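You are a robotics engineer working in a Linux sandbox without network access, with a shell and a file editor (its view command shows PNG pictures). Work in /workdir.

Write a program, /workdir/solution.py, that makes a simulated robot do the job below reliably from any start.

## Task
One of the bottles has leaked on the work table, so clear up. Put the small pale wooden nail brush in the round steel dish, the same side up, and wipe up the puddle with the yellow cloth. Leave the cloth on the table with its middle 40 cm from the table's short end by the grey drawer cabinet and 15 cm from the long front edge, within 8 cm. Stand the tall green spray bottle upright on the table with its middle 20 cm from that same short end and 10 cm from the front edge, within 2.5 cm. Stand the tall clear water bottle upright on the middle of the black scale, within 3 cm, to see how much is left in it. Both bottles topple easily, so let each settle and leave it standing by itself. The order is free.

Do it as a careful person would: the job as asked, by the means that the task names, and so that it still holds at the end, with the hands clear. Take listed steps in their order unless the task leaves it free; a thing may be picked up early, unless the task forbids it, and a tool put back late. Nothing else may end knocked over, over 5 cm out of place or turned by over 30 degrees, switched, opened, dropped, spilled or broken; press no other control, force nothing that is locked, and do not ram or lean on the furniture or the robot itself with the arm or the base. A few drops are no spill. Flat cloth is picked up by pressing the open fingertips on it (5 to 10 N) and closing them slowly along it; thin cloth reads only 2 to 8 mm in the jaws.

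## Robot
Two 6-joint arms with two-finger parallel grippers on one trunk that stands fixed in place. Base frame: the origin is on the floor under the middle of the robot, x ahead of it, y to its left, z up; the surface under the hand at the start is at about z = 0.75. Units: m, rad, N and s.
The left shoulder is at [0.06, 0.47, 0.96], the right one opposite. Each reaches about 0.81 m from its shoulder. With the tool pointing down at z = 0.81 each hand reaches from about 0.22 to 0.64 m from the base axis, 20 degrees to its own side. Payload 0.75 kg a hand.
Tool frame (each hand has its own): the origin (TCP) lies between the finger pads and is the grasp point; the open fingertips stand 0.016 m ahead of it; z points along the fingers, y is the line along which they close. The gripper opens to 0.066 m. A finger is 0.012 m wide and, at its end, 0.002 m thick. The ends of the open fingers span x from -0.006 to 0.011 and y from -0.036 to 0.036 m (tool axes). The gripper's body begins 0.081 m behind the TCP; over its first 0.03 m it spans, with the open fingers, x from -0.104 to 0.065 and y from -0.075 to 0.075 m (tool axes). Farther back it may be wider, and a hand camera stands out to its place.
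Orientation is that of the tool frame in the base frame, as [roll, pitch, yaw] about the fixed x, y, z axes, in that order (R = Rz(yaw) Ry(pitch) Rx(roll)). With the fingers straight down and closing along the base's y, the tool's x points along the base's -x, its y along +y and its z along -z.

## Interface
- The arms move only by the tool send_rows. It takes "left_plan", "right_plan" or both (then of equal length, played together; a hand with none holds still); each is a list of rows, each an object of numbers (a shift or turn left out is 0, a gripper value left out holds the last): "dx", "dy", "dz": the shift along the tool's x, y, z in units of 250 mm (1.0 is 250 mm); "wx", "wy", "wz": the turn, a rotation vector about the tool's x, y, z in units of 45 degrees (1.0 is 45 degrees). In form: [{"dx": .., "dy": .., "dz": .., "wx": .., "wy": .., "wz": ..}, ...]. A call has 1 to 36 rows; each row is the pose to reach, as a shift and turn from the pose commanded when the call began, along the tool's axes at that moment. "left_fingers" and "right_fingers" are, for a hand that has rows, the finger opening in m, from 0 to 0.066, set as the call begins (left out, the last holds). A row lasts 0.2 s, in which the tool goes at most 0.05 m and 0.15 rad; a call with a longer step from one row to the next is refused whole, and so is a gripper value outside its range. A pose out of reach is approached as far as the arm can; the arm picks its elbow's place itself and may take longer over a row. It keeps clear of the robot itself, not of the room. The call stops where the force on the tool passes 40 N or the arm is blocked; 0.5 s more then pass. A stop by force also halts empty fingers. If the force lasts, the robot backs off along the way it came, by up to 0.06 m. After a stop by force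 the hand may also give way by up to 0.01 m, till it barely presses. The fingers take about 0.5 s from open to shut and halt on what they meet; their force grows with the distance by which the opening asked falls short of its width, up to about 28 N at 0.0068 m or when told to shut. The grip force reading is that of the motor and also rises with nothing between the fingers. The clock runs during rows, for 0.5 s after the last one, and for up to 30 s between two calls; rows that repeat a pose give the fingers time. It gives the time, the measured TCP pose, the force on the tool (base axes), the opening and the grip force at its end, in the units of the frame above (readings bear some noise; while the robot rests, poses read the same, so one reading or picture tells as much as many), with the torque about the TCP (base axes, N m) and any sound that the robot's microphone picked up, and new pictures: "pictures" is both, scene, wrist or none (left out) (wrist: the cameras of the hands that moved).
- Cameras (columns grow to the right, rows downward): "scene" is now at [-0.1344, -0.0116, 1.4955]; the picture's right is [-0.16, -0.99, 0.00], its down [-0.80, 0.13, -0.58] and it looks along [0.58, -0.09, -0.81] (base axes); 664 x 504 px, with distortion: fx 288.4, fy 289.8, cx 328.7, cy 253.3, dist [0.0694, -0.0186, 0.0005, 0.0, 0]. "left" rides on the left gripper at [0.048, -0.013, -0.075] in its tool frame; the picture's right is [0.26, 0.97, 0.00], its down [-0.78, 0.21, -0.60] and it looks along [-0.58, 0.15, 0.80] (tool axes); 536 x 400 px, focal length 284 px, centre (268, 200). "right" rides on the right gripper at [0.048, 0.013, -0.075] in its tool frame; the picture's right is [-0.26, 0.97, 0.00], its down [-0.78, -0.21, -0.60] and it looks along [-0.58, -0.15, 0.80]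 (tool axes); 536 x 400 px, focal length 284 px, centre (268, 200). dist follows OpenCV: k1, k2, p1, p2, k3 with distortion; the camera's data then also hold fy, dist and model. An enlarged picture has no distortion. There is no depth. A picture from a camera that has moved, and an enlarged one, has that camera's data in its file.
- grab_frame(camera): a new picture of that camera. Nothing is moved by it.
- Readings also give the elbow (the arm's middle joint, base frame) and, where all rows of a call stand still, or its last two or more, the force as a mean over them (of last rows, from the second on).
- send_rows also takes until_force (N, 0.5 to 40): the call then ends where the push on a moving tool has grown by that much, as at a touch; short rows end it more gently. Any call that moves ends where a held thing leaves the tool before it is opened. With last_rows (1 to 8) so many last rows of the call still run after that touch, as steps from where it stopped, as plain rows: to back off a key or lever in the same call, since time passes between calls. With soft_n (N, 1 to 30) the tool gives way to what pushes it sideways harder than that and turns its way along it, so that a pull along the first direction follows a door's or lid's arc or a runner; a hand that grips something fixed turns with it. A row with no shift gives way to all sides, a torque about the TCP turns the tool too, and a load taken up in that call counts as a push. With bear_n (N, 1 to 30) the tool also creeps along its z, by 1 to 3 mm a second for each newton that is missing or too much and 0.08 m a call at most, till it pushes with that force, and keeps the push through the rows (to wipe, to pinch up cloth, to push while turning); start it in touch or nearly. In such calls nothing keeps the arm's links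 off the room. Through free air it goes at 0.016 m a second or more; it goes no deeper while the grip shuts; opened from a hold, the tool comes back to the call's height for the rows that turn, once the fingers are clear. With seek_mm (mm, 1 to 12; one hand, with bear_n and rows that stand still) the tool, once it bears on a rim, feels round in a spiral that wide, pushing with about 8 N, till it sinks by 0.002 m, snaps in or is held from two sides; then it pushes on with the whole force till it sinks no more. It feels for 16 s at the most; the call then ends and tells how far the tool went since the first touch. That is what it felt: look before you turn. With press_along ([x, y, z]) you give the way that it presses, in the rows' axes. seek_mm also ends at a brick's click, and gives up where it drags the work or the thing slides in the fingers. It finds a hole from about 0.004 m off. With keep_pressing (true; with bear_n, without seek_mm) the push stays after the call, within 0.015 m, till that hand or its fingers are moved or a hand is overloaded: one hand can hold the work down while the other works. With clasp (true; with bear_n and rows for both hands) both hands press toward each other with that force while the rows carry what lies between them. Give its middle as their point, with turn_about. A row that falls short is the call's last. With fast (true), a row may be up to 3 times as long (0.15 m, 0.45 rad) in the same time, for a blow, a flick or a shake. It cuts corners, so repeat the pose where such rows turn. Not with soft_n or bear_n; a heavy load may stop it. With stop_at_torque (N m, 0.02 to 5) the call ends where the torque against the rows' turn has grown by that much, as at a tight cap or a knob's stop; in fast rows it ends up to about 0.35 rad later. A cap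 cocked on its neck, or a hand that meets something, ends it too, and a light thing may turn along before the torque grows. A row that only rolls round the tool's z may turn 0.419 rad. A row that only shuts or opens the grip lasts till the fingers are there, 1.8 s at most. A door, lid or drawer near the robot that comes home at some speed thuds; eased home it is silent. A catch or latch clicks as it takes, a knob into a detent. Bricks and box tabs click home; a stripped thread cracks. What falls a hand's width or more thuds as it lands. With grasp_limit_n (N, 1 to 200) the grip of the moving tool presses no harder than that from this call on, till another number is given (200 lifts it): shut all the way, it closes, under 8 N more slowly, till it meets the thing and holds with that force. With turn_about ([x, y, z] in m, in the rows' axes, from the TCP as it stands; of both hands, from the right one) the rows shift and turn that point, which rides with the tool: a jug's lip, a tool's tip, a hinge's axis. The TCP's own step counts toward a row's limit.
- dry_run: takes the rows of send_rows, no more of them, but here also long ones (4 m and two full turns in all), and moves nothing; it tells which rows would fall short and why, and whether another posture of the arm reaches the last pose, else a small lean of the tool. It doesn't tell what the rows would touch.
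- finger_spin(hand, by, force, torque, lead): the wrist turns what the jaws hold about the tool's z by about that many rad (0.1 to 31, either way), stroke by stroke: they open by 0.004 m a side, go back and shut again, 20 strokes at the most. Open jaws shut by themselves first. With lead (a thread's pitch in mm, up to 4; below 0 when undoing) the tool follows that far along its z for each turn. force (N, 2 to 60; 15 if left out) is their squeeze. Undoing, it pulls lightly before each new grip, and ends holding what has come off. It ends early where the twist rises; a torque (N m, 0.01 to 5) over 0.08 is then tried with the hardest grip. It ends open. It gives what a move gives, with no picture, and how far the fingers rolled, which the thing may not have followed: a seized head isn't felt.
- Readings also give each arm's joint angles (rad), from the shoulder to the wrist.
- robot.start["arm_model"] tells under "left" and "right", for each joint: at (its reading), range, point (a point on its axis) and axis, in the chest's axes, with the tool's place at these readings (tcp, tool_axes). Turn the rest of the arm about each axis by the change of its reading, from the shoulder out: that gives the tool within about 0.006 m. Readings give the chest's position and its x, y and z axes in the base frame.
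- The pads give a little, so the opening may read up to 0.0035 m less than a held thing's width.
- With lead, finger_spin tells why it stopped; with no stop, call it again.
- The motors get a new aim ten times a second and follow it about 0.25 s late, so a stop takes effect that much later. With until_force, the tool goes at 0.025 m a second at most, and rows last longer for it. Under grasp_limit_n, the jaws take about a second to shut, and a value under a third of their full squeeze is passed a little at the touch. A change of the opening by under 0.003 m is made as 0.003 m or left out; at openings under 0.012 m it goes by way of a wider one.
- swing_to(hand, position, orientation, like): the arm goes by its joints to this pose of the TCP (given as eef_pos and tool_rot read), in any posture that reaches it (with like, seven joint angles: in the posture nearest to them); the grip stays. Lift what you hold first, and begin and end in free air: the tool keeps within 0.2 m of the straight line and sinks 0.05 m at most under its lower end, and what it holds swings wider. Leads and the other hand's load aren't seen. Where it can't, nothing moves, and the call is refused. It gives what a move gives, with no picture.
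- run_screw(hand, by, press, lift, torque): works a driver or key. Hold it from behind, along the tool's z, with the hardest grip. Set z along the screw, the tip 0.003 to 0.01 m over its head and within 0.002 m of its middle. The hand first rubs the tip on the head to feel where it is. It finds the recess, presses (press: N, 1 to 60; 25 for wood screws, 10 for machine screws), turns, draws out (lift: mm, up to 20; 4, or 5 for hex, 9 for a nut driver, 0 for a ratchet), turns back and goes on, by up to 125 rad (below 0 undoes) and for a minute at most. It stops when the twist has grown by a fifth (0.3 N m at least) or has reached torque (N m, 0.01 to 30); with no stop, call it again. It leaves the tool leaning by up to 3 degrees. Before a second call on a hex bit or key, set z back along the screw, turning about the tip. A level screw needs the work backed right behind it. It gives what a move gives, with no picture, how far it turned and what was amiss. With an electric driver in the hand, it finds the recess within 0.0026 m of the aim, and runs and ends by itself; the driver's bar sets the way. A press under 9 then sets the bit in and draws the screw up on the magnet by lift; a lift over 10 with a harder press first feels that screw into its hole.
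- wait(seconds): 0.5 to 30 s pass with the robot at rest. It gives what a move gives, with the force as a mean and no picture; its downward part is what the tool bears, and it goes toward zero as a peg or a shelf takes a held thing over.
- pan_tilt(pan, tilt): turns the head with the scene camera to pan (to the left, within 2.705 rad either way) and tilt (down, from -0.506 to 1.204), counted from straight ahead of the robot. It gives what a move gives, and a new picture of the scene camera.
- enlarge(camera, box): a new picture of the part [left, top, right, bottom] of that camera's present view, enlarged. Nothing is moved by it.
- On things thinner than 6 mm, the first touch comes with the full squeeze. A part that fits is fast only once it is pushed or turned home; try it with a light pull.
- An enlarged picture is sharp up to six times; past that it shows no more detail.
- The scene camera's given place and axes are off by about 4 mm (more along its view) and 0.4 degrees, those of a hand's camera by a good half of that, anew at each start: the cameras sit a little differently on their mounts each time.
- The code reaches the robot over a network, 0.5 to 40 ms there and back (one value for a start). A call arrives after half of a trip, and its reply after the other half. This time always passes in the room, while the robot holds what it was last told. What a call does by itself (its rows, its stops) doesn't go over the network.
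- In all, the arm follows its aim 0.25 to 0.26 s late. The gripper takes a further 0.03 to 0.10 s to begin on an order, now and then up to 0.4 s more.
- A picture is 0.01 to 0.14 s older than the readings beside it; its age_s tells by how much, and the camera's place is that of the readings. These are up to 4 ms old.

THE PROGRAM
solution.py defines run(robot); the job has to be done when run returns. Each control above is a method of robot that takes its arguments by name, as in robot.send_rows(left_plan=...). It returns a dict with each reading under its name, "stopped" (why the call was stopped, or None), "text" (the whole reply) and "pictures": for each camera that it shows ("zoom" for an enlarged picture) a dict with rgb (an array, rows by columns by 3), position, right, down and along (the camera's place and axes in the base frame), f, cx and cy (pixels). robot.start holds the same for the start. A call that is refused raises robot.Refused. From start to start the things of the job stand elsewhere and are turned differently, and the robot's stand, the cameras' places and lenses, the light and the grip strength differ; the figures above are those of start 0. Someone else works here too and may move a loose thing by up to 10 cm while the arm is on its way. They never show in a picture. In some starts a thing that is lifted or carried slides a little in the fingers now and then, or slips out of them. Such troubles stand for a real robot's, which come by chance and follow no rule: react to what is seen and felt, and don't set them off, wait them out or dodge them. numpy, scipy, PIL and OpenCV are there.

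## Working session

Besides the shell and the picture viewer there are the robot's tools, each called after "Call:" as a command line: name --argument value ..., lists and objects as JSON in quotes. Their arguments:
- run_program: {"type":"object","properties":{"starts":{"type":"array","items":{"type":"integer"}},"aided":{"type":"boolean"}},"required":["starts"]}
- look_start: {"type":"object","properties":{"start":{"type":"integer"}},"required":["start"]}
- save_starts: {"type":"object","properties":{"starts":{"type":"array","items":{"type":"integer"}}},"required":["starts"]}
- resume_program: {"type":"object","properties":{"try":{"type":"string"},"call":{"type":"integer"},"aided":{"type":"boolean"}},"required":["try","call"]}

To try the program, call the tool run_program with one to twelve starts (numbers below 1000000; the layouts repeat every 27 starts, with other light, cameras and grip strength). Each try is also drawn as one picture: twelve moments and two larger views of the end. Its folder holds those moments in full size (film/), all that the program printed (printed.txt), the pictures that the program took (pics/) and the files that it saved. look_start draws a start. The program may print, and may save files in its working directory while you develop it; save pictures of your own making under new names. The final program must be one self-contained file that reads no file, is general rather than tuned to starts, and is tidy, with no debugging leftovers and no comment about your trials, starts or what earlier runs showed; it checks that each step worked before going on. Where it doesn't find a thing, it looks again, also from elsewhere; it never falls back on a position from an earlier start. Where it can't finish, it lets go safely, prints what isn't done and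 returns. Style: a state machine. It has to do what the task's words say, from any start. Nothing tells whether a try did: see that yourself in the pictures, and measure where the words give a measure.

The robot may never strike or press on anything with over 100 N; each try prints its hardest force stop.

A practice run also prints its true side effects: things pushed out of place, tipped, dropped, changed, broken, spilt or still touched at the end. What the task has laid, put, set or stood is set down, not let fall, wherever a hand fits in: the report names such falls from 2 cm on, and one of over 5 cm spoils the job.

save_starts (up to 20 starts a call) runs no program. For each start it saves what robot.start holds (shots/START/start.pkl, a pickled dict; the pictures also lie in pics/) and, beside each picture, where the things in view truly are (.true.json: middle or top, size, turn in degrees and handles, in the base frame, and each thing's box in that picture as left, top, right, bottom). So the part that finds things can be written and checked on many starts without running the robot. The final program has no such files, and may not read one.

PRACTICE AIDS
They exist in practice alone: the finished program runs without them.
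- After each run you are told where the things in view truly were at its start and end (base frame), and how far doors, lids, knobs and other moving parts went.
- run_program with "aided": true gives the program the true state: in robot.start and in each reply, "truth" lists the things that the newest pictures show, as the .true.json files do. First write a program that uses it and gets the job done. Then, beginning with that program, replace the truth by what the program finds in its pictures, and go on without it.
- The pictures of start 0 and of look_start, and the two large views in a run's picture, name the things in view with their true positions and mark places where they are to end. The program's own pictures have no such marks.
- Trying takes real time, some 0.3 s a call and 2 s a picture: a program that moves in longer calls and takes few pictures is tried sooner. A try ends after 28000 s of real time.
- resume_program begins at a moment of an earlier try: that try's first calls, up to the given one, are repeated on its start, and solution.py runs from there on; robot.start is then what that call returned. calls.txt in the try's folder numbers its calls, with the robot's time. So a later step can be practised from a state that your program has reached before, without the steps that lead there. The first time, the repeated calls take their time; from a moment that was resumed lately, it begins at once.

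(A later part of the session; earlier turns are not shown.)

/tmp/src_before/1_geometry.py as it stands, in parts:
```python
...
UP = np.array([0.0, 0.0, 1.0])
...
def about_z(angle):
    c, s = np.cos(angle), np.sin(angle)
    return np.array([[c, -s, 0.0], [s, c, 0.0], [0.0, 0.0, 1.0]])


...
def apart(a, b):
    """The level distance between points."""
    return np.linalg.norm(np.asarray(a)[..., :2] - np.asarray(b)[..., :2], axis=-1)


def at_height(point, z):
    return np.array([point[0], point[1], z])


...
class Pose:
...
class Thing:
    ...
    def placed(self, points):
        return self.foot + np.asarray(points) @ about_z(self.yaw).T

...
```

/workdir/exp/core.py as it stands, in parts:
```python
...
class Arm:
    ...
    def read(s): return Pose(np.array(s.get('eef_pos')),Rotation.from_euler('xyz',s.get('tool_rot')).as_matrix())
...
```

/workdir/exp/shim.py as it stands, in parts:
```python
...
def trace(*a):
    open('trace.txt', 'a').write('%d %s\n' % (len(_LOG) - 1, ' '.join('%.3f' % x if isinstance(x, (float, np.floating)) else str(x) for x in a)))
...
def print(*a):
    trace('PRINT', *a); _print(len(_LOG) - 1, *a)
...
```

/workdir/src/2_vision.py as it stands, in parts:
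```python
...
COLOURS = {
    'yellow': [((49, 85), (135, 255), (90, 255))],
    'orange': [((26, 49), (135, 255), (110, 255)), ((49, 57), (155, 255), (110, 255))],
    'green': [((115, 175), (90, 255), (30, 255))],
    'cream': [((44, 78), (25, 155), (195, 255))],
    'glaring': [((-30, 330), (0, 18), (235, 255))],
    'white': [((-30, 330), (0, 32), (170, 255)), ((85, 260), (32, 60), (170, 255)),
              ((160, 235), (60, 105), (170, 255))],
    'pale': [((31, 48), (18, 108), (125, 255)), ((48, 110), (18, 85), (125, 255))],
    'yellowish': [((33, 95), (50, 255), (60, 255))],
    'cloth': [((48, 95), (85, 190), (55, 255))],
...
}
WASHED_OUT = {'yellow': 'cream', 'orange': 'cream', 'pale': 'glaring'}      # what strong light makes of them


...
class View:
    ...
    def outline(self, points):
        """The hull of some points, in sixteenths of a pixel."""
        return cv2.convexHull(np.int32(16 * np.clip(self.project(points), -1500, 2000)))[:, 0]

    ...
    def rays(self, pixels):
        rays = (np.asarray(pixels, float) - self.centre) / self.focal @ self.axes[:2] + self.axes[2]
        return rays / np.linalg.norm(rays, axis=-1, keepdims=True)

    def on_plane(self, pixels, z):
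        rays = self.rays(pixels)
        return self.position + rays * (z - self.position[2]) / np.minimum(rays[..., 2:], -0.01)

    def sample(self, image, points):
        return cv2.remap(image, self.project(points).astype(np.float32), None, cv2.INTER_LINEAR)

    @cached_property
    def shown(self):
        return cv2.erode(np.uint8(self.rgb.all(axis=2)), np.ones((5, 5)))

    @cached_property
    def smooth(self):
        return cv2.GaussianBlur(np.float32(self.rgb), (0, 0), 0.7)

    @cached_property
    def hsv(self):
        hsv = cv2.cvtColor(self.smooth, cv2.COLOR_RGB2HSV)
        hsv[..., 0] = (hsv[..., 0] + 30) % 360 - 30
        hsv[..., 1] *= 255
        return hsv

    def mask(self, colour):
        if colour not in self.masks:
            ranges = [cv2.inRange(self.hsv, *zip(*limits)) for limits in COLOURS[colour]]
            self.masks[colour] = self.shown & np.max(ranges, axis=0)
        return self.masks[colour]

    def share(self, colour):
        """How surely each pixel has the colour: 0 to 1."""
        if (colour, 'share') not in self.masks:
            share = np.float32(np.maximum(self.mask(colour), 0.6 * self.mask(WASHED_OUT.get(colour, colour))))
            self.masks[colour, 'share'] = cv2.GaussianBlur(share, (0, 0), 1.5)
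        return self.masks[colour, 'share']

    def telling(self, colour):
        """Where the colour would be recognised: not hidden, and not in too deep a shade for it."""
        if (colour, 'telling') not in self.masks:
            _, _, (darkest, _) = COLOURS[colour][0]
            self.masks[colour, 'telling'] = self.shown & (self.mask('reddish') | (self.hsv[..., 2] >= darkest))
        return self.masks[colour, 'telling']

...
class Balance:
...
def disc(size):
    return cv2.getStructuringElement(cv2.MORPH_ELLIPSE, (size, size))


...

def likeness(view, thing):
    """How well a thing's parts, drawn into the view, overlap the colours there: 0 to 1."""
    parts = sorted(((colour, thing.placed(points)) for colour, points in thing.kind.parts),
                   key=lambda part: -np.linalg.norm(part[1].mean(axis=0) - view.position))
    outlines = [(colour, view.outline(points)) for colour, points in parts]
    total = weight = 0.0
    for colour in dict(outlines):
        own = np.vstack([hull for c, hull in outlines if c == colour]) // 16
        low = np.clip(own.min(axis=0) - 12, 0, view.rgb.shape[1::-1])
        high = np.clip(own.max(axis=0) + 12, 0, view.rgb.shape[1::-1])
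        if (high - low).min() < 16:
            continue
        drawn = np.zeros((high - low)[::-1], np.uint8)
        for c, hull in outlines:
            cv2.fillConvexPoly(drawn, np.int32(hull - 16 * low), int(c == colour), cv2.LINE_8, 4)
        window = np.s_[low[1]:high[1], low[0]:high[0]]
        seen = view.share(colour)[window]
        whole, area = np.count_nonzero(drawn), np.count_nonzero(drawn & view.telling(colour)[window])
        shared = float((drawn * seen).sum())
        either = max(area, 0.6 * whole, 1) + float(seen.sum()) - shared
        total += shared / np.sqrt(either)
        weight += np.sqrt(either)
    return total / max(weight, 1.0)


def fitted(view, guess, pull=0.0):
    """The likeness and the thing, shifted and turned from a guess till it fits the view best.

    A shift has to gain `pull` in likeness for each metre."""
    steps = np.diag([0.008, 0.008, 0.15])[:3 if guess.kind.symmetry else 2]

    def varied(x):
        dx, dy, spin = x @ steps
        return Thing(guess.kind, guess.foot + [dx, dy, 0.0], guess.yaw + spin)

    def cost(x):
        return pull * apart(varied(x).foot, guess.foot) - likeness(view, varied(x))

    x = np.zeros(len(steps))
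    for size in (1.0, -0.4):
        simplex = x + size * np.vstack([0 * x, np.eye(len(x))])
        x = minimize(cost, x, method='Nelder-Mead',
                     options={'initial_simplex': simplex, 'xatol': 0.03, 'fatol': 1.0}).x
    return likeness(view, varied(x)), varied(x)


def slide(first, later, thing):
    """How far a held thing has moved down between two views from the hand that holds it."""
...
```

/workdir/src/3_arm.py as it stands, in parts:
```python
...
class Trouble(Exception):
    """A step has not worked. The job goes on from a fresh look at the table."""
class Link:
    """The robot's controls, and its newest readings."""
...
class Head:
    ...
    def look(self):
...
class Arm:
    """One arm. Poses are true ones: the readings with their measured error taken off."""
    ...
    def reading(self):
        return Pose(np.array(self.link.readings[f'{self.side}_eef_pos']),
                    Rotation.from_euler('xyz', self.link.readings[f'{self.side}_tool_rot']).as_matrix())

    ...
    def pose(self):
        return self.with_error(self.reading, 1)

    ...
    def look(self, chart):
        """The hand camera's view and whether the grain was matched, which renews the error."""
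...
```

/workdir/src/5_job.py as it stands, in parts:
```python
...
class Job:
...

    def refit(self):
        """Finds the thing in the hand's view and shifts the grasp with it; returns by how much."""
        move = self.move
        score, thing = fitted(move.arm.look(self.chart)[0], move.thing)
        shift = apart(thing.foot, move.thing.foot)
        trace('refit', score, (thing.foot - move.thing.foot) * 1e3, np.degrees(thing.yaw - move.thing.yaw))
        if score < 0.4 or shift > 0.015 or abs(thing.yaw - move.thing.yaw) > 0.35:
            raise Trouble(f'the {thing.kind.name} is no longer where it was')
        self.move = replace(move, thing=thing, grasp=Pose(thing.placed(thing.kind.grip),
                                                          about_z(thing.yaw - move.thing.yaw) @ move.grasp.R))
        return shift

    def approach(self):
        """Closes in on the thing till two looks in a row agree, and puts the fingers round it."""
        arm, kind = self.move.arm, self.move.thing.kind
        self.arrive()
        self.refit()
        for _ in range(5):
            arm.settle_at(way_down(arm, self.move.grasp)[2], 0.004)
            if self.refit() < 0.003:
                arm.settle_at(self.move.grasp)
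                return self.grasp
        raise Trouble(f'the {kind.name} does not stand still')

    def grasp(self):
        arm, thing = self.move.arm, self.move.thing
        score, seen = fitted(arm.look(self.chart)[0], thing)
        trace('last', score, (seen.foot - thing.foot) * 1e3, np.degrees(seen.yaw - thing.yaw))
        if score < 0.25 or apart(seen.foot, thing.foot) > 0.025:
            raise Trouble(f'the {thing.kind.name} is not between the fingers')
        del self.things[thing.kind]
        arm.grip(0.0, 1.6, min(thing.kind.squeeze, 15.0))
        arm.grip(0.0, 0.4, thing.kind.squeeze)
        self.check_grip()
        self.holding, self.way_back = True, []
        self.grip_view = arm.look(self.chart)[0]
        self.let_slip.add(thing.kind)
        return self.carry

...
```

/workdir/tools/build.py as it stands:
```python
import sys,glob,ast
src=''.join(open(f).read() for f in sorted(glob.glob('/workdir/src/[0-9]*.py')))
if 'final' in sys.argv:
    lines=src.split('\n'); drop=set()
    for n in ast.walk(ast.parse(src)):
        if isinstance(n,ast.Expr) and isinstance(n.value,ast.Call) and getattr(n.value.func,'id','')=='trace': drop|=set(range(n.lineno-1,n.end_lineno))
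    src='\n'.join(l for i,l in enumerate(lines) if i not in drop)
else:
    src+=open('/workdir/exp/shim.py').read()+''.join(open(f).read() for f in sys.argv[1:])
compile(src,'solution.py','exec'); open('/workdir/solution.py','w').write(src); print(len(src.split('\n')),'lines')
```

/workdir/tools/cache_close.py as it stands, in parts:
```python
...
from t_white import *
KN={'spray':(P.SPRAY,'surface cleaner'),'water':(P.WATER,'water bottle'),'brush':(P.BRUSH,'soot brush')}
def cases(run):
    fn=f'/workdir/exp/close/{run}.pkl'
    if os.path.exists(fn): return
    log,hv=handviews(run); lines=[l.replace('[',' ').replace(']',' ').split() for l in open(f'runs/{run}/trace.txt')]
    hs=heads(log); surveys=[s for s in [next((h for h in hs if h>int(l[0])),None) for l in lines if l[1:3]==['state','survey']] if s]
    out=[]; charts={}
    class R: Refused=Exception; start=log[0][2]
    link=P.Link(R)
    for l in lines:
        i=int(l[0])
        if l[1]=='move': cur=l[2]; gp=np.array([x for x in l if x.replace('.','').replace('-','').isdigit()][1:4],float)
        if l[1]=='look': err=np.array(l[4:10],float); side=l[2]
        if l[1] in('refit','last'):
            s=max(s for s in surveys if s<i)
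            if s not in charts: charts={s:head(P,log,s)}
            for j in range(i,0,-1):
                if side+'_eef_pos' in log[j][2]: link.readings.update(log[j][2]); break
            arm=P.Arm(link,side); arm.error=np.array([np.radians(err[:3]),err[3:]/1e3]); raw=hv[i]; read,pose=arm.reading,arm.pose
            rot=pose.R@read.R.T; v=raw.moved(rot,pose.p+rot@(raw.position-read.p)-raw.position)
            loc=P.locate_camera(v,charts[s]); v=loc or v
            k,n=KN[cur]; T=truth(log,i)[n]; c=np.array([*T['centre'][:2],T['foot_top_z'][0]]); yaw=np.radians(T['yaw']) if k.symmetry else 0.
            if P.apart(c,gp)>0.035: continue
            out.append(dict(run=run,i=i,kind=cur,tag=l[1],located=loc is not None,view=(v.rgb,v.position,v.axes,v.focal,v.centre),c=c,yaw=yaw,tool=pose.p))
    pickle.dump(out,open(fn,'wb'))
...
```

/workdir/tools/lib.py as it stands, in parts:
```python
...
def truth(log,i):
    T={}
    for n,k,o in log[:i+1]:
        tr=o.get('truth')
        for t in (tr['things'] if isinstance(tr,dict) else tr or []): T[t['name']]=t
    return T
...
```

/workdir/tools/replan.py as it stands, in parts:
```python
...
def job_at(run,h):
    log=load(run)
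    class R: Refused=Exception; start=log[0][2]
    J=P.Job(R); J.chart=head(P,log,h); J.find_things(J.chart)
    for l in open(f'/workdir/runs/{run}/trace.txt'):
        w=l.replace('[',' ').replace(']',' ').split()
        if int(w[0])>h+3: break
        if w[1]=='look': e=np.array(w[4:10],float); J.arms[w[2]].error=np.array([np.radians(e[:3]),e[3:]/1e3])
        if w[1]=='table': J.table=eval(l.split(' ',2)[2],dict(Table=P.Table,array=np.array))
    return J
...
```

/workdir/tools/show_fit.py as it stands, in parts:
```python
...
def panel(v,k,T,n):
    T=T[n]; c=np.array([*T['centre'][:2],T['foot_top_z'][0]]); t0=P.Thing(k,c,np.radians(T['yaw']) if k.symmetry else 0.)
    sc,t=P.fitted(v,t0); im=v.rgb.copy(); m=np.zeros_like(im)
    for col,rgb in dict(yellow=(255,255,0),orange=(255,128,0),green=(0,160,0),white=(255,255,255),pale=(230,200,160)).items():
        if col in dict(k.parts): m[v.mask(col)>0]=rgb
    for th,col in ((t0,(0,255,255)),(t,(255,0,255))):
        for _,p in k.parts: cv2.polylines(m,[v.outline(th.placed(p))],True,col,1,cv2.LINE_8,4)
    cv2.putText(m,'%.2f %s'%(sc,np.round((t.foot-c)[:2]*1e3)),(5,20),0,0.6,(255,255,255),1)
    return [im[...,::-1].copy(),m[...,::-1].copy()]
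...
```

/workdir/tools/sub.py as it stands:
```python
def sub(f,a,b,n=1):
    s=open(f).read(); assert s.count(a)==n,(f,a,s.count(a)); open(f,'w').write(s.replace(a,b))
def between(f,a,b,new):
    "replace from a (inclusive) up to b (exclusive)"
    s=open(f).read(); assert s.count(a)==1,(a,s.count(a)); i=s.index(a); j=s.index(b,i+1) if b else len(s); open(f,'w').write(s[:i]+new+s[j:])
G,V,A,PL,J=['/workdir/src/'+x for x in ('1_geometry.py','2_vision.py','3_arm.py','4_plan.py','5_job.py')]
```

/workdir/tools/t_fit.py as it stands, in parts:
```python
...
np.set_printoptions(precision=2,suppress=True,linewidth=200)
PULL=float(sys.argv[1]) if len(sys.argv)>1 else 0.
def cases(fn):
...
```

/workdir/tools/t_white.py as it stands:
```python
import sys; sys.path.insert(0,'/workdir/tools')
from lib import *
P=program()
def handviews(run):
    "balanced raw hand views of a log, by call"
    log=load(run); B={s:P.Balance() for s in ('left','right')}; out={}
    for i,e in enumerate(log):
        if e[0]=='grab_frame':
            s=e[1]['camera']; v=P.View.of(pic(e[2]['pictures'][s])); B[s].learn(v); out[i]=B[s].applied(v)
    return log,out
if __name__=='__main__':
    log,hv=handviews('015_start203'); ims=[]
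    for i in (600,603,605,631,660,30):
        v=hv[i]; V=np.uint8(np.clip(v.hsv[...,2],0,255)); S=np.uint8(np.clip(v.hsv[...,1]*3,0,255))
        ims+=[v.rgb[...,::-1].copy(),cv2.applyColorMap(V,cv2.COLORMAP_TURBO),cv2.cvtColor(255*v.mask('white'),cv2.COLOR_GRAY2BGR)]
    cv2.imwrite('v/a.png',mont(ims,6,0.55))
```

View /workdir/v/a.png

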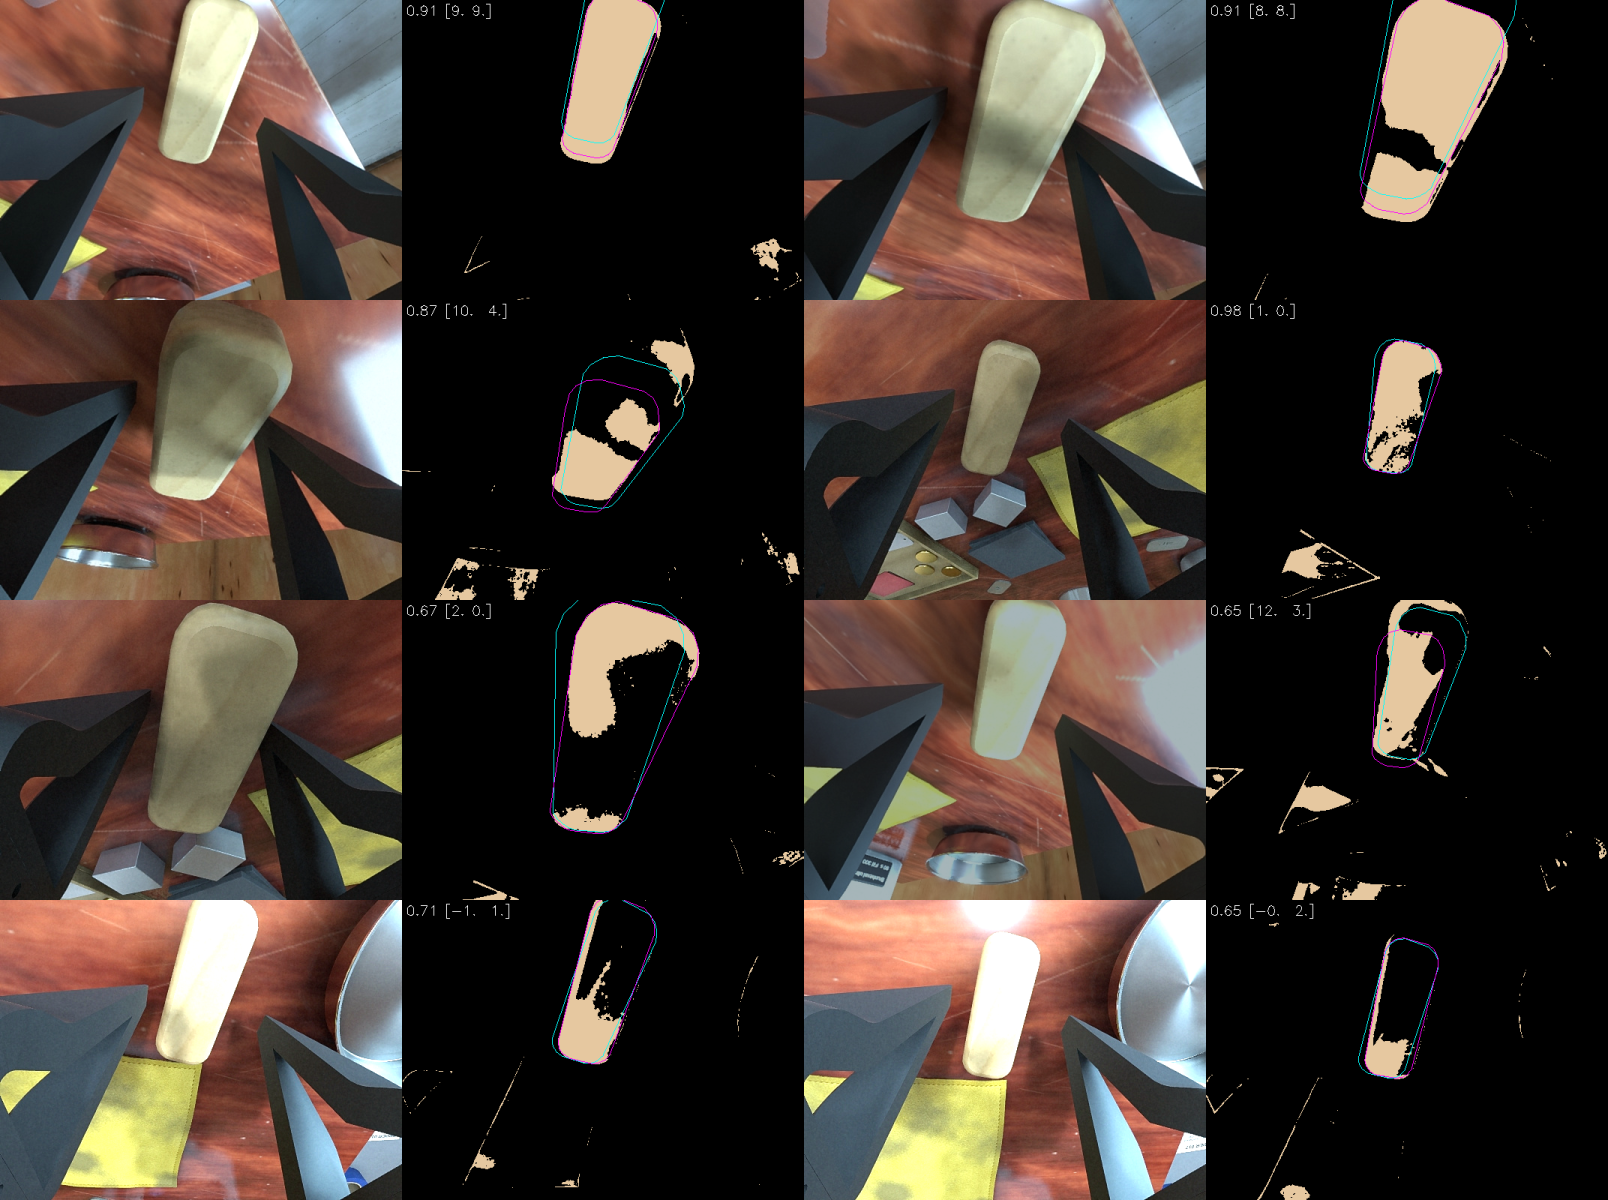

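```bash
cd /workdir && python - <<'E'
import sys; sys.path.insert(0,'tools')
from sub import *
sub(V,"""    'glaring': [((-30, 330), (0, 18), (235, 255))],
""","")
sub(V,"""    'yellowish':""","""    'palish': [((-30, 330), (0, 18), (235, 255)), ((31, 110), (18, 112), (60, 255))],
    'yellowish':""")
sub(V,"""WASHED_OUT = {'yellow': 'cream', 'orange': 'cream', 'pale': 'glaring'}      # what strong light makes of them
""","""DISGUISES = {'yellow': 'cream', 'orange': 'cream', 'pale': 'palish'}        # colours in glare or shade
""")
sub(V,"WASHED_OUT.get","DISGUISES.get")
sub(V,"""            self.masks[colour, 'telling'] = self.shown & (self.mask('reddish') | (self.hsv[..., 2] >= darkest))
""","""            known = self.mask('reddish') | self.mask(DISGUISES.get(colour, colour))
            self.masks[colour, 'telling'] = self.shown & (known | (self.hsv[..., 2] >= darkest))
""")
E
python tools/t_fit.py 0 | grep brush; python tools/t_fit.py 2 | grep brush; time python tools/t_false.py 020 022 | grep -v "'dish'" | tail -12
```

```text
('015_start207', 135, 'brush', 'last') 0.86 7.8 1.5
('019_start310', 281, 'brush', 'last') 0.80 39.1 0.4
('020_start310', 86, 'brush', 'refit') 0.83 18.4 1.3
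('022_start548', 158, 'brush', 'refit') 0.90 8.6 0.9
('022_start548', 181, 'brush', 'last') 0.79 16.2 0.8
('022_start550', 83, 'brush', 'last') 0.67 25.4 1.0
('022_start553', 177, 'brush', 'refit') 0.82 28.8 1.2
('022_start555', 116, 'brush', 'refit') 0.64 11.6 3.7
('brush', 'last') 44 score [0.67 0.78 0.89] pos [ 0.55  4.25 22.74 39.12] yaw [0.62 1.85 2.56]
('brush', 'refit') 111 score [0.52 0.81 0.91] pos [ 0.51  1.77  7.47 28.82] yaw [0.56 1.81 3.73]
('020_start310', 86, 'brush', 'refit') 0.83 19.3 1.1
('022_start548', 115, 'brush', 'refit') 0.87 15.2 1.1
('022_start548', 119, 'brush', 'last') 0.80 17.3 2.2
('022_start548', 158, 'brush', 'refit') 0.90 8.5 1.0
('022_start548', 177, 'brush', 'refit') 0.86 13.8 0.3
('022_start550', 83, 'brush', 'last') 0.66 22.6 1.6
('022_start555', 116, 'brush', 'refit') 0.64 11.8 3.6
('brush', 'last') 44 score [0.66 0.78 0.89] pos [ 0.57  1.44 13.8  22.58] yaw [0.64 1.82 2.47]
('brush', 'refit') 111 score [0.52 0.81 0.91] pos [ 0.63  2.19 10.84 19.25] yaw [0.6  1.81 3.61]
('hand survey', 'brush', False) 24 score [0.45 0.67 0.81 0.9  0.91] err [ 7.27 16.   36.71]
('hand survey', 'false brush', False) 33 score [0.   0.   0.   0.44 0.67] err [0. 0. 0.]
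('survey', 'brush', False) 111 score [0.63 0.71 0.85 0.91 0.92] err [ 7.12 23.7  27.56]
('survey', 'false brush', False) 111 score [0.44 0.54 0.58 0.61 0.63] err [0. 0. 0.]
[0.45 0.63 0.63 0.64 0.64 0.64 0.64 0.65 0.66 0.66 0.66 0.66 0.66 0.69 0.69 0.71 0.71 0.71 0.71 0.71 0.71 0.73 0.74 0.74 0.74 0.75 0.75 0.75 0.75 0.75]
real	4m41.070s
user	8m25.091s
sys	0m23.975s
```

```bash
cd /workdir && python - <<'E'
import sys; sys.path.insert(0,'tools')
from sub import *
between(V,"    def share(self, colour):","    @cached_property\n    def tabletop",'''    def share(self, colour, lenient=False):
        """How surely each pixel has the colour, 0 to 1; if lenient, its disguise counts in part."""
        key = ('share', colour, lenient)
        if key not in self.masks:
            disguised = 0.6 * lenient * self.mask(DISGUISES.get(colour, colour))
            self.masks[key] = cv2.GaussianBlur(np.float32(np.maximum(self.mask(colour), disguised)), (0, 0), 1.5)
        return self.masks[key]

    def telling(self, colour, lenient=False):
        """Where the colour would be recognised: not hidden, and not in too deep a shade for it."""
        key = ('telling', colour, lenient)
        if key not in self.masks:
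            _, _, (darkest, _) = COLOURS[colour][0]
            known = self.mask('reddish') | self.mask(DISGUISES.get(colour, colour) if lenient else colour)
            self.masks[key] = self.shown & (known | (self.hsv[..., 2] >= darkest))
        return self.masks[key]

''')
sub(V,"def likeness(view, thing):","def likeness(view, thing, lenient=False):")
sub(V,"seen = view.share(colour)[window]","seen = view.share(colour, lenient)[window]")
sub(V,"drawn & view.telling(colour)[window]","drawn & view.telling(colour, lenient)[window]")
between(V,"def fitted(","    steps =",'''def fitted(view, guess, trust=0):
    """The likeness and the thing, shifted and turned from a guess till it fits the view best.

    The more the guess is trusted, the more a change has to gain. With any trust, colours in disguise count."""
''')
sub(V,"""        return pull * apart(varied(x).foot, guess.foot) - likeness(view, varied(x))
""","""        return 0.016 * trust ** 2 * np.linalg.norm(x) - likeness(view, varied(x), trust > 0)
""")
sub(V,"    return likeness(view, varied(x)), varied(x)","    return likeness(view, varied(x), trust > 0), varied(x)")
sub(V,"((31, 110), (18, 112), (60, 255))","((31, 110), (18, 125), (60, 255))")
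between(J,"    def refit(self):","    def approach(self):",'''    def sight(self, least, farthest):
        """The thing as the hand sees it. Each time that the head has sent the hand to the same
        place, that place is trusted more."""
        arm, known = self.move.arm, self.move.thing
        visits = sum(apart(grasp.p, arm.tried[-1].p) < 0.008 for grasp in arm.tried)
        score, thing = fitted(arm.look(self.chart)[0], known, visits)
        trace('refit' if least > 0.3 else 'last', score, (thing.foot - known.foot) * 1e3, np.degrees(thing.yaw - known.yaw), visits)
        if score < max(least / visits, 0.2) or apart(thing.foot, known.foot) > farthest or abs(thing.yaw - known.yaw) > 0.35:
            raise Trouble(f'the {thing.kind.name} is no longer where it was')
        return thing

    def refit(self):
        """Shifts the grasp to where the hand sees the thing; returns by how much."""
        move, thing = self.move, self.sight(0.4, 0.015)
        grasp = Pose(thing.placed(thing.kind.grip), about_z(thing.yaw - move.thing.yaw) @ move.grasp.R)
        self.move = replace(move, thing=thing, grasp=grasp)
        return apart(thing.foot, move.thing.foot)

''')
between(J,"        score, seen = fitted(arm.look(self.chart)[0], thing)","        del self.things[thing.kind]","        self.sight(0.25, 0.025)\n")
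sub('tools/t_fit.py',"PULL=float(sys.argv[1]) if len(sys.argv)>1 else 0.","PULL=int(sys.argv[1]) if len(sys.argv)>1 else 1")
sub('tools/show_fit.py',"P.fitted(v,t0)","P.fitted(v,t0,1)")
E
grep -n "share\|telling" src/2_vision.py | cut -c1-170; python tools/t_fit.py 1; python tools/t_fit.py 2 | tail -6
```

```text
127:    def share(self, colour, lenient=False):
129:        key = ('share', colour, lenient)
135:    def telling(self, colour, lenient=False):
137:        key = ('telling', colour, lenient)
154:                and self.sample(self.share('wood'), middle[None, None]).item() < 0.9)
227:        seen = view.share(colour, lenient)[window]
228:        whole, area = np.count_nonzero(drawn), np.count_nonzero(drawn & view.telling(colour, lenient)[window])
229:        shared = float((drawn * seen).sum())
230:        either = max(area, 0.6 * whole, 1) + float(seen.sum()) - shared
231:        total += shared / np.sqrt(either)
260:    shared, either = np.zeros((2, len(drops)))
264:        rows, columns = 3 * np.argwhere((cv2.dilate(around, disc(31)) & first.telling(colour))[::3, ::3]).T
268:            was, now = first.share(colour)[rows, columns], first.sample(later.share(colour), moved)
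269:            telling = first.sample(later.telling(colour), moved)
270:            shared += (telling * np.minimum(was, now)).sum(axis=1)
271:            either += (telling * np.maximum(was, now)).sum(axis=1)
272:    trace('slide', drops[np.argmax(shared / np.maximum(either, 1.0))] * 1e3, np.max(shared / np.maximum(either, 1.0)))
273:    return max(drops[np.argmax(shared / np.maximum(either, 1.0))], 0.0)
('015_start203', 134, 'water', 'refit') 0.70 8.4 0.0
('019_start203', 158, 'spray', 'last') 0.67 9.1 8.5
('020_start310', 86, 'brush', 'refit') 0.83 19.8 0.9
('020_start412', 168, 'spray', 'last') 0.72 7.7 8.5
('021_start541', 17, 'water', 'refit') 0.43 5.9 0.0
('021_start541', 211, 'spray', 'last') 0.69 7.0 7.9
('022_start548', 115, 'brush', 'refit') 0.87 15.6 0.5
('022_start548', 119, 'brush', 'last') 0.80 16.5 1.1
('022_start548', 158, 'brush', 'refit') 0.90 8.8 0.7
('022_start548', 177, 'brush', 'refit') 0.86 15.5 0.2
('022_start548', 181, 'brush', 'last') 0.79 15.9 0.2
('022_start550', 83, 'brush', 'last') 0.66 23.5 1.3
('022_start550', 165, 'spray', 'last') 0.69 8.3 11.7
('022_start555', 116, 'brush', 'refit') 0.64 12.0 3.4
('brush', 'last') 44 score [0.66 0.78 0.88] pos [ 0.52  4.23 16.31 23.52] yaw [0.61 1.38 2.59]
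('brush', 'refit') 111 score [0.52 0.81 0.91] pos [ 0.63  2.19 11.05 19.76] yaw [0.58 1.63 3.44]
('spray', 'last') 69 score [0.55 0.66 0.71] pos [1.73 5.28 7.72 9.06] yaw [ 0.82  7.93 11.75]
('spray', 'refit') 166 score [0.53 0.66 0.72] pos [0.61 1.79 4.81 6.36] yaw [0.61 1.73 3.19]
('water', 'last') 48 score [0.75 0.84 0.89] pos [0.82 1.89 4.06 5.86] yaw [0. 0. 0.]
('water', 'refit') 109 score [0.43 0.84 0.88] pos [0.53 1.33 3.78 8.44] yaw [0. 0. 0.]
('brush', 'last') 44 score [0.65 0.76 0.88] pos [ 0.69 12.19 15.42 18.94] yaw [0.46 1.4  2.1 ]
('brush', 'refit') 111 score [0.52 0.79 0.91] pos [ 1.55  5.92 14.67 19.78] yaw [0.43 1.32 1.96]
('spray', 'last') 69 score [0.53 0.66 0.7 ] pos [1.91 4.29 4.99 8.08] yaw [ 0.78  4.23 10.45]
('spray', 'refit') 166 score [0.53 0.66 0.72] pos [1.21 3.5  5.59 8.79] yaw [0.5  1.57 2.65]
('water', 'last') 48 score [0.75 0.84 0.89] pos [0.9  2.07 4.63 6.3 ] yaw [0. 0. 0.]
('water', 'refit') 109 score [0.43 0.84 0.88] pos [0.73 1.83 3.45 8.62] yaw [0. 0. 0.]
```

```bash
cd /workdir && python - <<'E'
import sys; sys.path.insert(0,'tools')
from sub import *
between(V,"def slide(","def find_thing",'''def slide(first, later, thing):
    """How far a held thing has moved down between two views from the hand that holds it."""
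    drops = np.arange(-0.004, 0.036, 0.001)
    shared, either = np.zeros((2, len(drops)))
    for colour, points in thing.kind.parts:
        part, look = thing.placed(points), (colour, LEN)
        around = cv2.fillConvexPoly(np.zeros_like(first.shown), first.outline(part), 1, cv2.LINE_8, 4)
        rows, columns = 3 * np.argwhere((cv2.dilate(around, disc(31)) & first.telling(*look))[::3, ::3]).T
        if len(rows):
            distance = np.linalg.norm(part.mean(axis=0) - first.position)
            moved = first.position + distance * first.rays(np.c_[columns, rows]) - drops[:, None, None] * UP
            was, now = first.share(*look)[rows, columns], first.sample(later.share(*look), moved)
            telling = first.sample(later.telling(*look), moved)
            shared += (telling * np.minimum(was, now)).sum(axis=1)
            either += (telling * np.maximum(was, now)).sum(axis=1)
    drop = drops[np.argmax(shared / np.maximum(either, 1.0))]
    trace('slide', drop * 1e3, np.max(shared / np.maximum(either, 1.0)))
    return max(drop, 0.0)


''')
E
cat > tools/t_slide.py <<'E'
import sys,os,re; sys.path.insert(0,'/workdir/tools')
from t_white import *
np.set_printoptions(precision=1,suppress=True,linewidth=200)
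KN={'spray':(P.SPRAY,'surface cleaner'),'water':(P.WATER,'water bottle'),'brush':(P.BRUSH,'soot brush')}
def cases(run):
    log,hv=handviews(run); lines=[l.replace('[',' ').replace(']',' ').split() for l in open(f'runs/{run}/trace.txt')]
    class R: Refused=Exception; start=log[0][2]
    link=P.Link(R); out=[]
    for l in lines:
        i=int(l[0])
        if l[1]=='move': cur=l[2]
        if l[1]=='at': z=float(l[5])
        if l[1]=='look': err=np.array(l[4:10],float); side=l[2]; li=i
        if l[1:3]==['state','carry']:
            for j in range(li,0,-1):
                if side+'_eef_pos' in log[j][2]: link.readings.update(log[j][2]); break
            arm=P.Arm(link,side); arm.error=np.array([np.radians(err[:3]),err[3:]/1e3]); raw=hv[li]; read,pose=arm.reading,arm.pose
            rot=pose.R@read.R.T; first=raw.moved(rot,pose.p+rot@(raw.position-read.p)-raw.position)
            k,n=KN[cur]; T=truth(log,li)[n]; yaw=np.radians(T['yaw']) if k.symmetry else 0.
            th=P.Thing(k,P.at_height(pose.p-P.about_z(yaw)@k.grip,T['foot_top_z'][0]),yaw); ref=T['centre'][2]-z
        if l[1]=='slide':
            true=ref-(truth(log,li)[n]['centre'][2]-z); r=[]
            for P.LEN in (False,True): r.append(P.slide(first,hv[li],th)*1e3)
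            out.append((run,i,cur,true*1e3,*r))
    return out
if __name__=='__main__':
    from multiprocessing import Pool
    runs=sorted(r for r in os.listdir('runs') if (r[:3] in sys.argv[1:] or r in sys.argv[1:]))
    with Pool(2,maxtasksperchild=1) as p: C=sum(p.map(cases,runs,1),[])
    R={}
    for c in C:
        R.setdefault(c[2],[]).append(c[3:])
        if max(c[3:])>5: print(c[:3],'true %.0f strict %.0f lenient %.0f'%c[3:])
    for k in R:
        x=np.array(R[k]); print(k,len(x),'strict',np.percentile(abs(x[:,1]-np.maximum(x[:,0],0)),[50,90,99,100]),'lenient',np.percentile(abs(x[:,2]-np.maximum(x[:,0],0)),[50,90,99,100]))
E
time python tools/t_slide.py 020 021 022
```

```text
('020_start322', 99, 'brush') true -0 strict 7 lenient 0
('020_start322', 259, 'spray') true 6 strict 5 lenient 5
('020_start323', 93, 'brush') true 12 strict 15 lenient 13
('020_start323', 162, 'brush') true -0 strict 0 lenient 24
('020_start323', 195, 'spray') true 7 strict 10 lenient 9
('020_start351', 36, 'water') true 6 strict 1 lenient 1
('020_start351', 41, 'water') true 6 strict 0 lenient 0
('020_start351', 56, 'water') true 6 strict 0 lenient 0
('020_start351', 254, 'spray') true 8 strict 6 lenient 6
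('020_start351', 259, 'spray') true 12 strict 11 lenient 11
('020_start353', 117, 'brush') true -0 strict 35 lenient 0
('021_start540', 249, 'spray') true 5 strict 5 lenient 5
('021_start540', 254, 'spray') true 5 strict 5 lenient 5
('021_start540', 259, 'spray') true 5 strict 5 lenient 5
('021_start540', 264, 'spray') true 5 strict 5 lenient 5
('021_start542', 260, 'spray') true 25 strict 29 lenient 28
('021_start545', 244, 'spray') true 7 strict 10 lenient 10
('021_start546', 119, 'brush') true -2 strict 1 lenient 8
('022_start548', 30, 'water') true 8 strict 7 lenient 7
('022_start548', 142, 'brush') true 13 strict 14 lenient 13
('022_start548', 355, 'spray') true 6 strict 8 lenient 8
('022_start549', 118, 'spray') true 6 strict 6 lenient 6
('022_start549', 123, 'spray') true 6 strict 6 lenient 6
('022_start549', 128, 'spray') true 5 strict 6 lenient 6
('022_start549', 133, 'spray') true 5 strict 6 lenient 6
('022_start549', 138, 'spray') true 5 strict 6 lenient 6
('022_start549', 143, 'spray') true 5 strict 6 lenient 6
('022_start549', 148, 'spray') true 5 strict 7 lenient 6
('022_start549', 153, 'spray') true 5 strict 7 lenient 6
('022_start549', 158, 'spray') true 5 strict 7 lenient 6
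('022_start549', 163, 'spray') true 6 strict 7 lenient 7
('022_start549', 168, 'spray') true 3 strict 7 lenient 6
('022_start549', 173, 'spray') true 3 strict 6 lenient 6
('022_start549', 178, 'spray') true 3 strict 6 lenient 6
('022_start549', 264, 'brush') true -1 strict 0 lenient 25
('022_start549', 274, 'brush') true -1 strict 0 lenient 35
('022_start549', 284, 'brush') true -1 strict 0 lenient 35
('022_start552', 32, 'water') true 11 strict 10 lenient 10
('022_start552', 63, 'water') true 13 strict 15 lenient 15
('022_start552', 94, 'water') true 13 strict 12 lenient 12
('022_start555', 33, 'water') true 8 strict 9 lenient 9
('022_start555', 162, 'brush') true 1 strict 35 lenient 0
('022_start555', 167, 'brush') true 2 strict 8 lenient 8
water 166 strict [0.5 1.5 5.  5.7] lenient [0.5 1.5 5.  5.7]
brush 244 strict [ 0.   1.   6.8 35. ] lenient [ 0.   1.2 24.6 35. ]
spray 296 strict [0.2 1.6 3.1 4.1] lenient [0.3 1.5 2.9 3.1]
real	0m41.580s
user	1m2.995s
sys	0m13.288s
```

```bash
cd /workdir && python - <<'E'
import sys; sys.path.insert(0,'tools')
from sub import *
between(V,"def slide(","def find_thing",'''def slide(first, later, thing):
    """How far a held thing has moved down between two views from the hand that holds it.

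    Glare and shade can feign a slide, but seldom both to a strict and to a lenient eye."""
    drops = np.arange(-0.004, 0.036, 0.001)
    shared, either = np.zeros((2, 2, len(drops)))
    for (colour, points), lenient in product(thing.kind.parts, (0, 1)):
        part = thing.placed(points)
        around = cv2.fillConvexPoly(np.zeros_like(first.shown), first.outline(part), 1, cv2.LINE_8, 4)
        around = cv2.dilate(around, disc(31)) & first.telling(colour, lenient)
        rows, columns = 3 * np.argwhere(around[::3, ::3]).T
        if len(rows):
            distance = np.linalg.norm(part.mean(axis=0) - first.position)
            moved = first.position + distance * first.rays(np.c_[columns, rows]) - drops[:, None, None] * UP
            was, now = first.share(colour, lenient)[rows, columns], first.sample(later.share(colour, lenient), moved)
            telling = first.sample(later.telling(colour, lenient), moved)
            shared[lenient] += (telling * np.minimum(was, now)).sum(axis=1)
            either[lenient] += (telling * np.maximum(was, now)).sum(axis=1)
    drop = drops[np.argmax(shared / np.maximum(either, 1.0), axis=1)].min()
    trace('slide', drop * 1e3, np.max(shared / np.maximum(either, 1.0)))
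    return max(drop, 0.0)


''')
E
python tools/t_slide.py 022 | tail -3; python tools/t_find.py 022 | awk '{print}' | head -30; python tools/build.py
```

```text
water 61 strict [0.5 1.3 1.7 1.8] lenient [0.5 1.3 1.7 1.8]
brush 81 strict [0.1 1.3 2.9 6.5] lenient [0.1 1.3 2.9 6.5]
spray 94 strict [0.6 2.3 3.1 3.1] lenient [0.6 2.3 3.1 3.1]
022 548 6  wa 0.82  3 sp 0.77  2 br 0.92  6 di 0.60 13 sc 0.91  0 cl 322 pud 39
022 548 255  wa 0.83  4 sp 0.81  2 br 0.88 16 di 0.63 13 sc 0.88  0 cl 323 pud 41
022 548 468  wa 0.83  4 sp 0.73  8 br 0.88 15 di 0.66 13 sc 0.85  0 cl 92 pud 0
022 549 7  wa 0.85  1 sp 0.79  1 br 0.93  3 di 0.62  2 sc 0.92  0 cl 311 pud 38
022 549 189  wa 0.82  3 sp 0.69  3 br 0.92  3 di 0.64  1 sc 0.88  0 cl 311 pud 61
022 549 346  wa 0.83  3 sp 0.70  3 br 0.95  4 di 0.64  1 sc 0.88  0 cl 63 pud 0
022 550 6  wa 0.83  2 sp 0.78  2 br 0.91  1 di 0.53  6 sc 0.91  0 cl 308 pud 37
022 550 152  wa 0.80  1 sp 0.76  2 br 0.97  1 di 0.51  6 sc 0.89  0 cl 309 pud 37
022 550 281  wa 0.80  1 sp 0.69  3 br 0.97  1 di 0.51  6 sc 0.88  0 cl 93 pud 0
022 551 6  wa 0.85  3 sp 0.78  4 br 0.92  5 di 0.62  7 sc 0.91  0 cl 310 pud 37
022 551 133  wa 0.81  2 sp 0.76  4 br 0.96  5 di 0.66  5 sc 0.87  0 cl 310 pud 37
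022 551 267  wa 0.81  2 sp 0.68  4 br 0.64 -- di 0.52  6 sc 0.87  0 cl 73 pud 0
022 552 7  wa 0.69  2 sp 0.78  1 br 0.91  3 di 0.66  0 sc 0.91  0 cl 311 pud 38
022 552 241  wa 0.67  8 sp 0.75  1 br 0.90  3 di 0.65  0 sc 0.85  0 cl 310 pud 38
022 552 469  wa 0.67  9 sp 0.71  5 br 0.94  4 di 0.51  0 sc 0.85  0 cl 95 pud 0
022 553 6  wa 0.86  2 sp 0.79  1 br 0.92  6 di 0.67  8 sc 0.92  0 cl 318 pud 38
022 553 167  wa 0.86  4 sp 0.73  9 br 0.93  6 di 0.45  6 sc 0.89  0 cl 320 pud 38
022 553 292  wa 0.86  3 sp 0.74  9 br 0.62 -- di 0.44  6 sc 0.89  0 cl 72 pud 0
022 554 6  wa 0.86  3 sp 0.77  2 br 0.90  8 di 0.58 10 sc 0.91  0 cl 315 pud 37
022 554 147  wa 0.84  1 sp 0.76  2 br 0.94 14 di 0.60 10 sc 0.88  0 cl 315 pud 37
022 554 277  wa 0.84  1 sp 0.73  5 br 0.97 17 di 0.61 10 sc 0.88  0 cl 85 pud 0
022 555 7  wa 0.83  7 sp 0.78  7 br 0.91 12 di 0.59 13 sc 0.90  0 cl 322 pud 39
022 555 188  wa 0.77 10 sp 0.78  7 br 0.95 16 di 0.61 13 sc 0.86  0 cl 322 pud 41
022 555 233  wa 0.78 13 sp 0.78  7 br 0.95 17 di 0.61 12 sc 0.86  0 cl 81 pud 0
1504 lines
```

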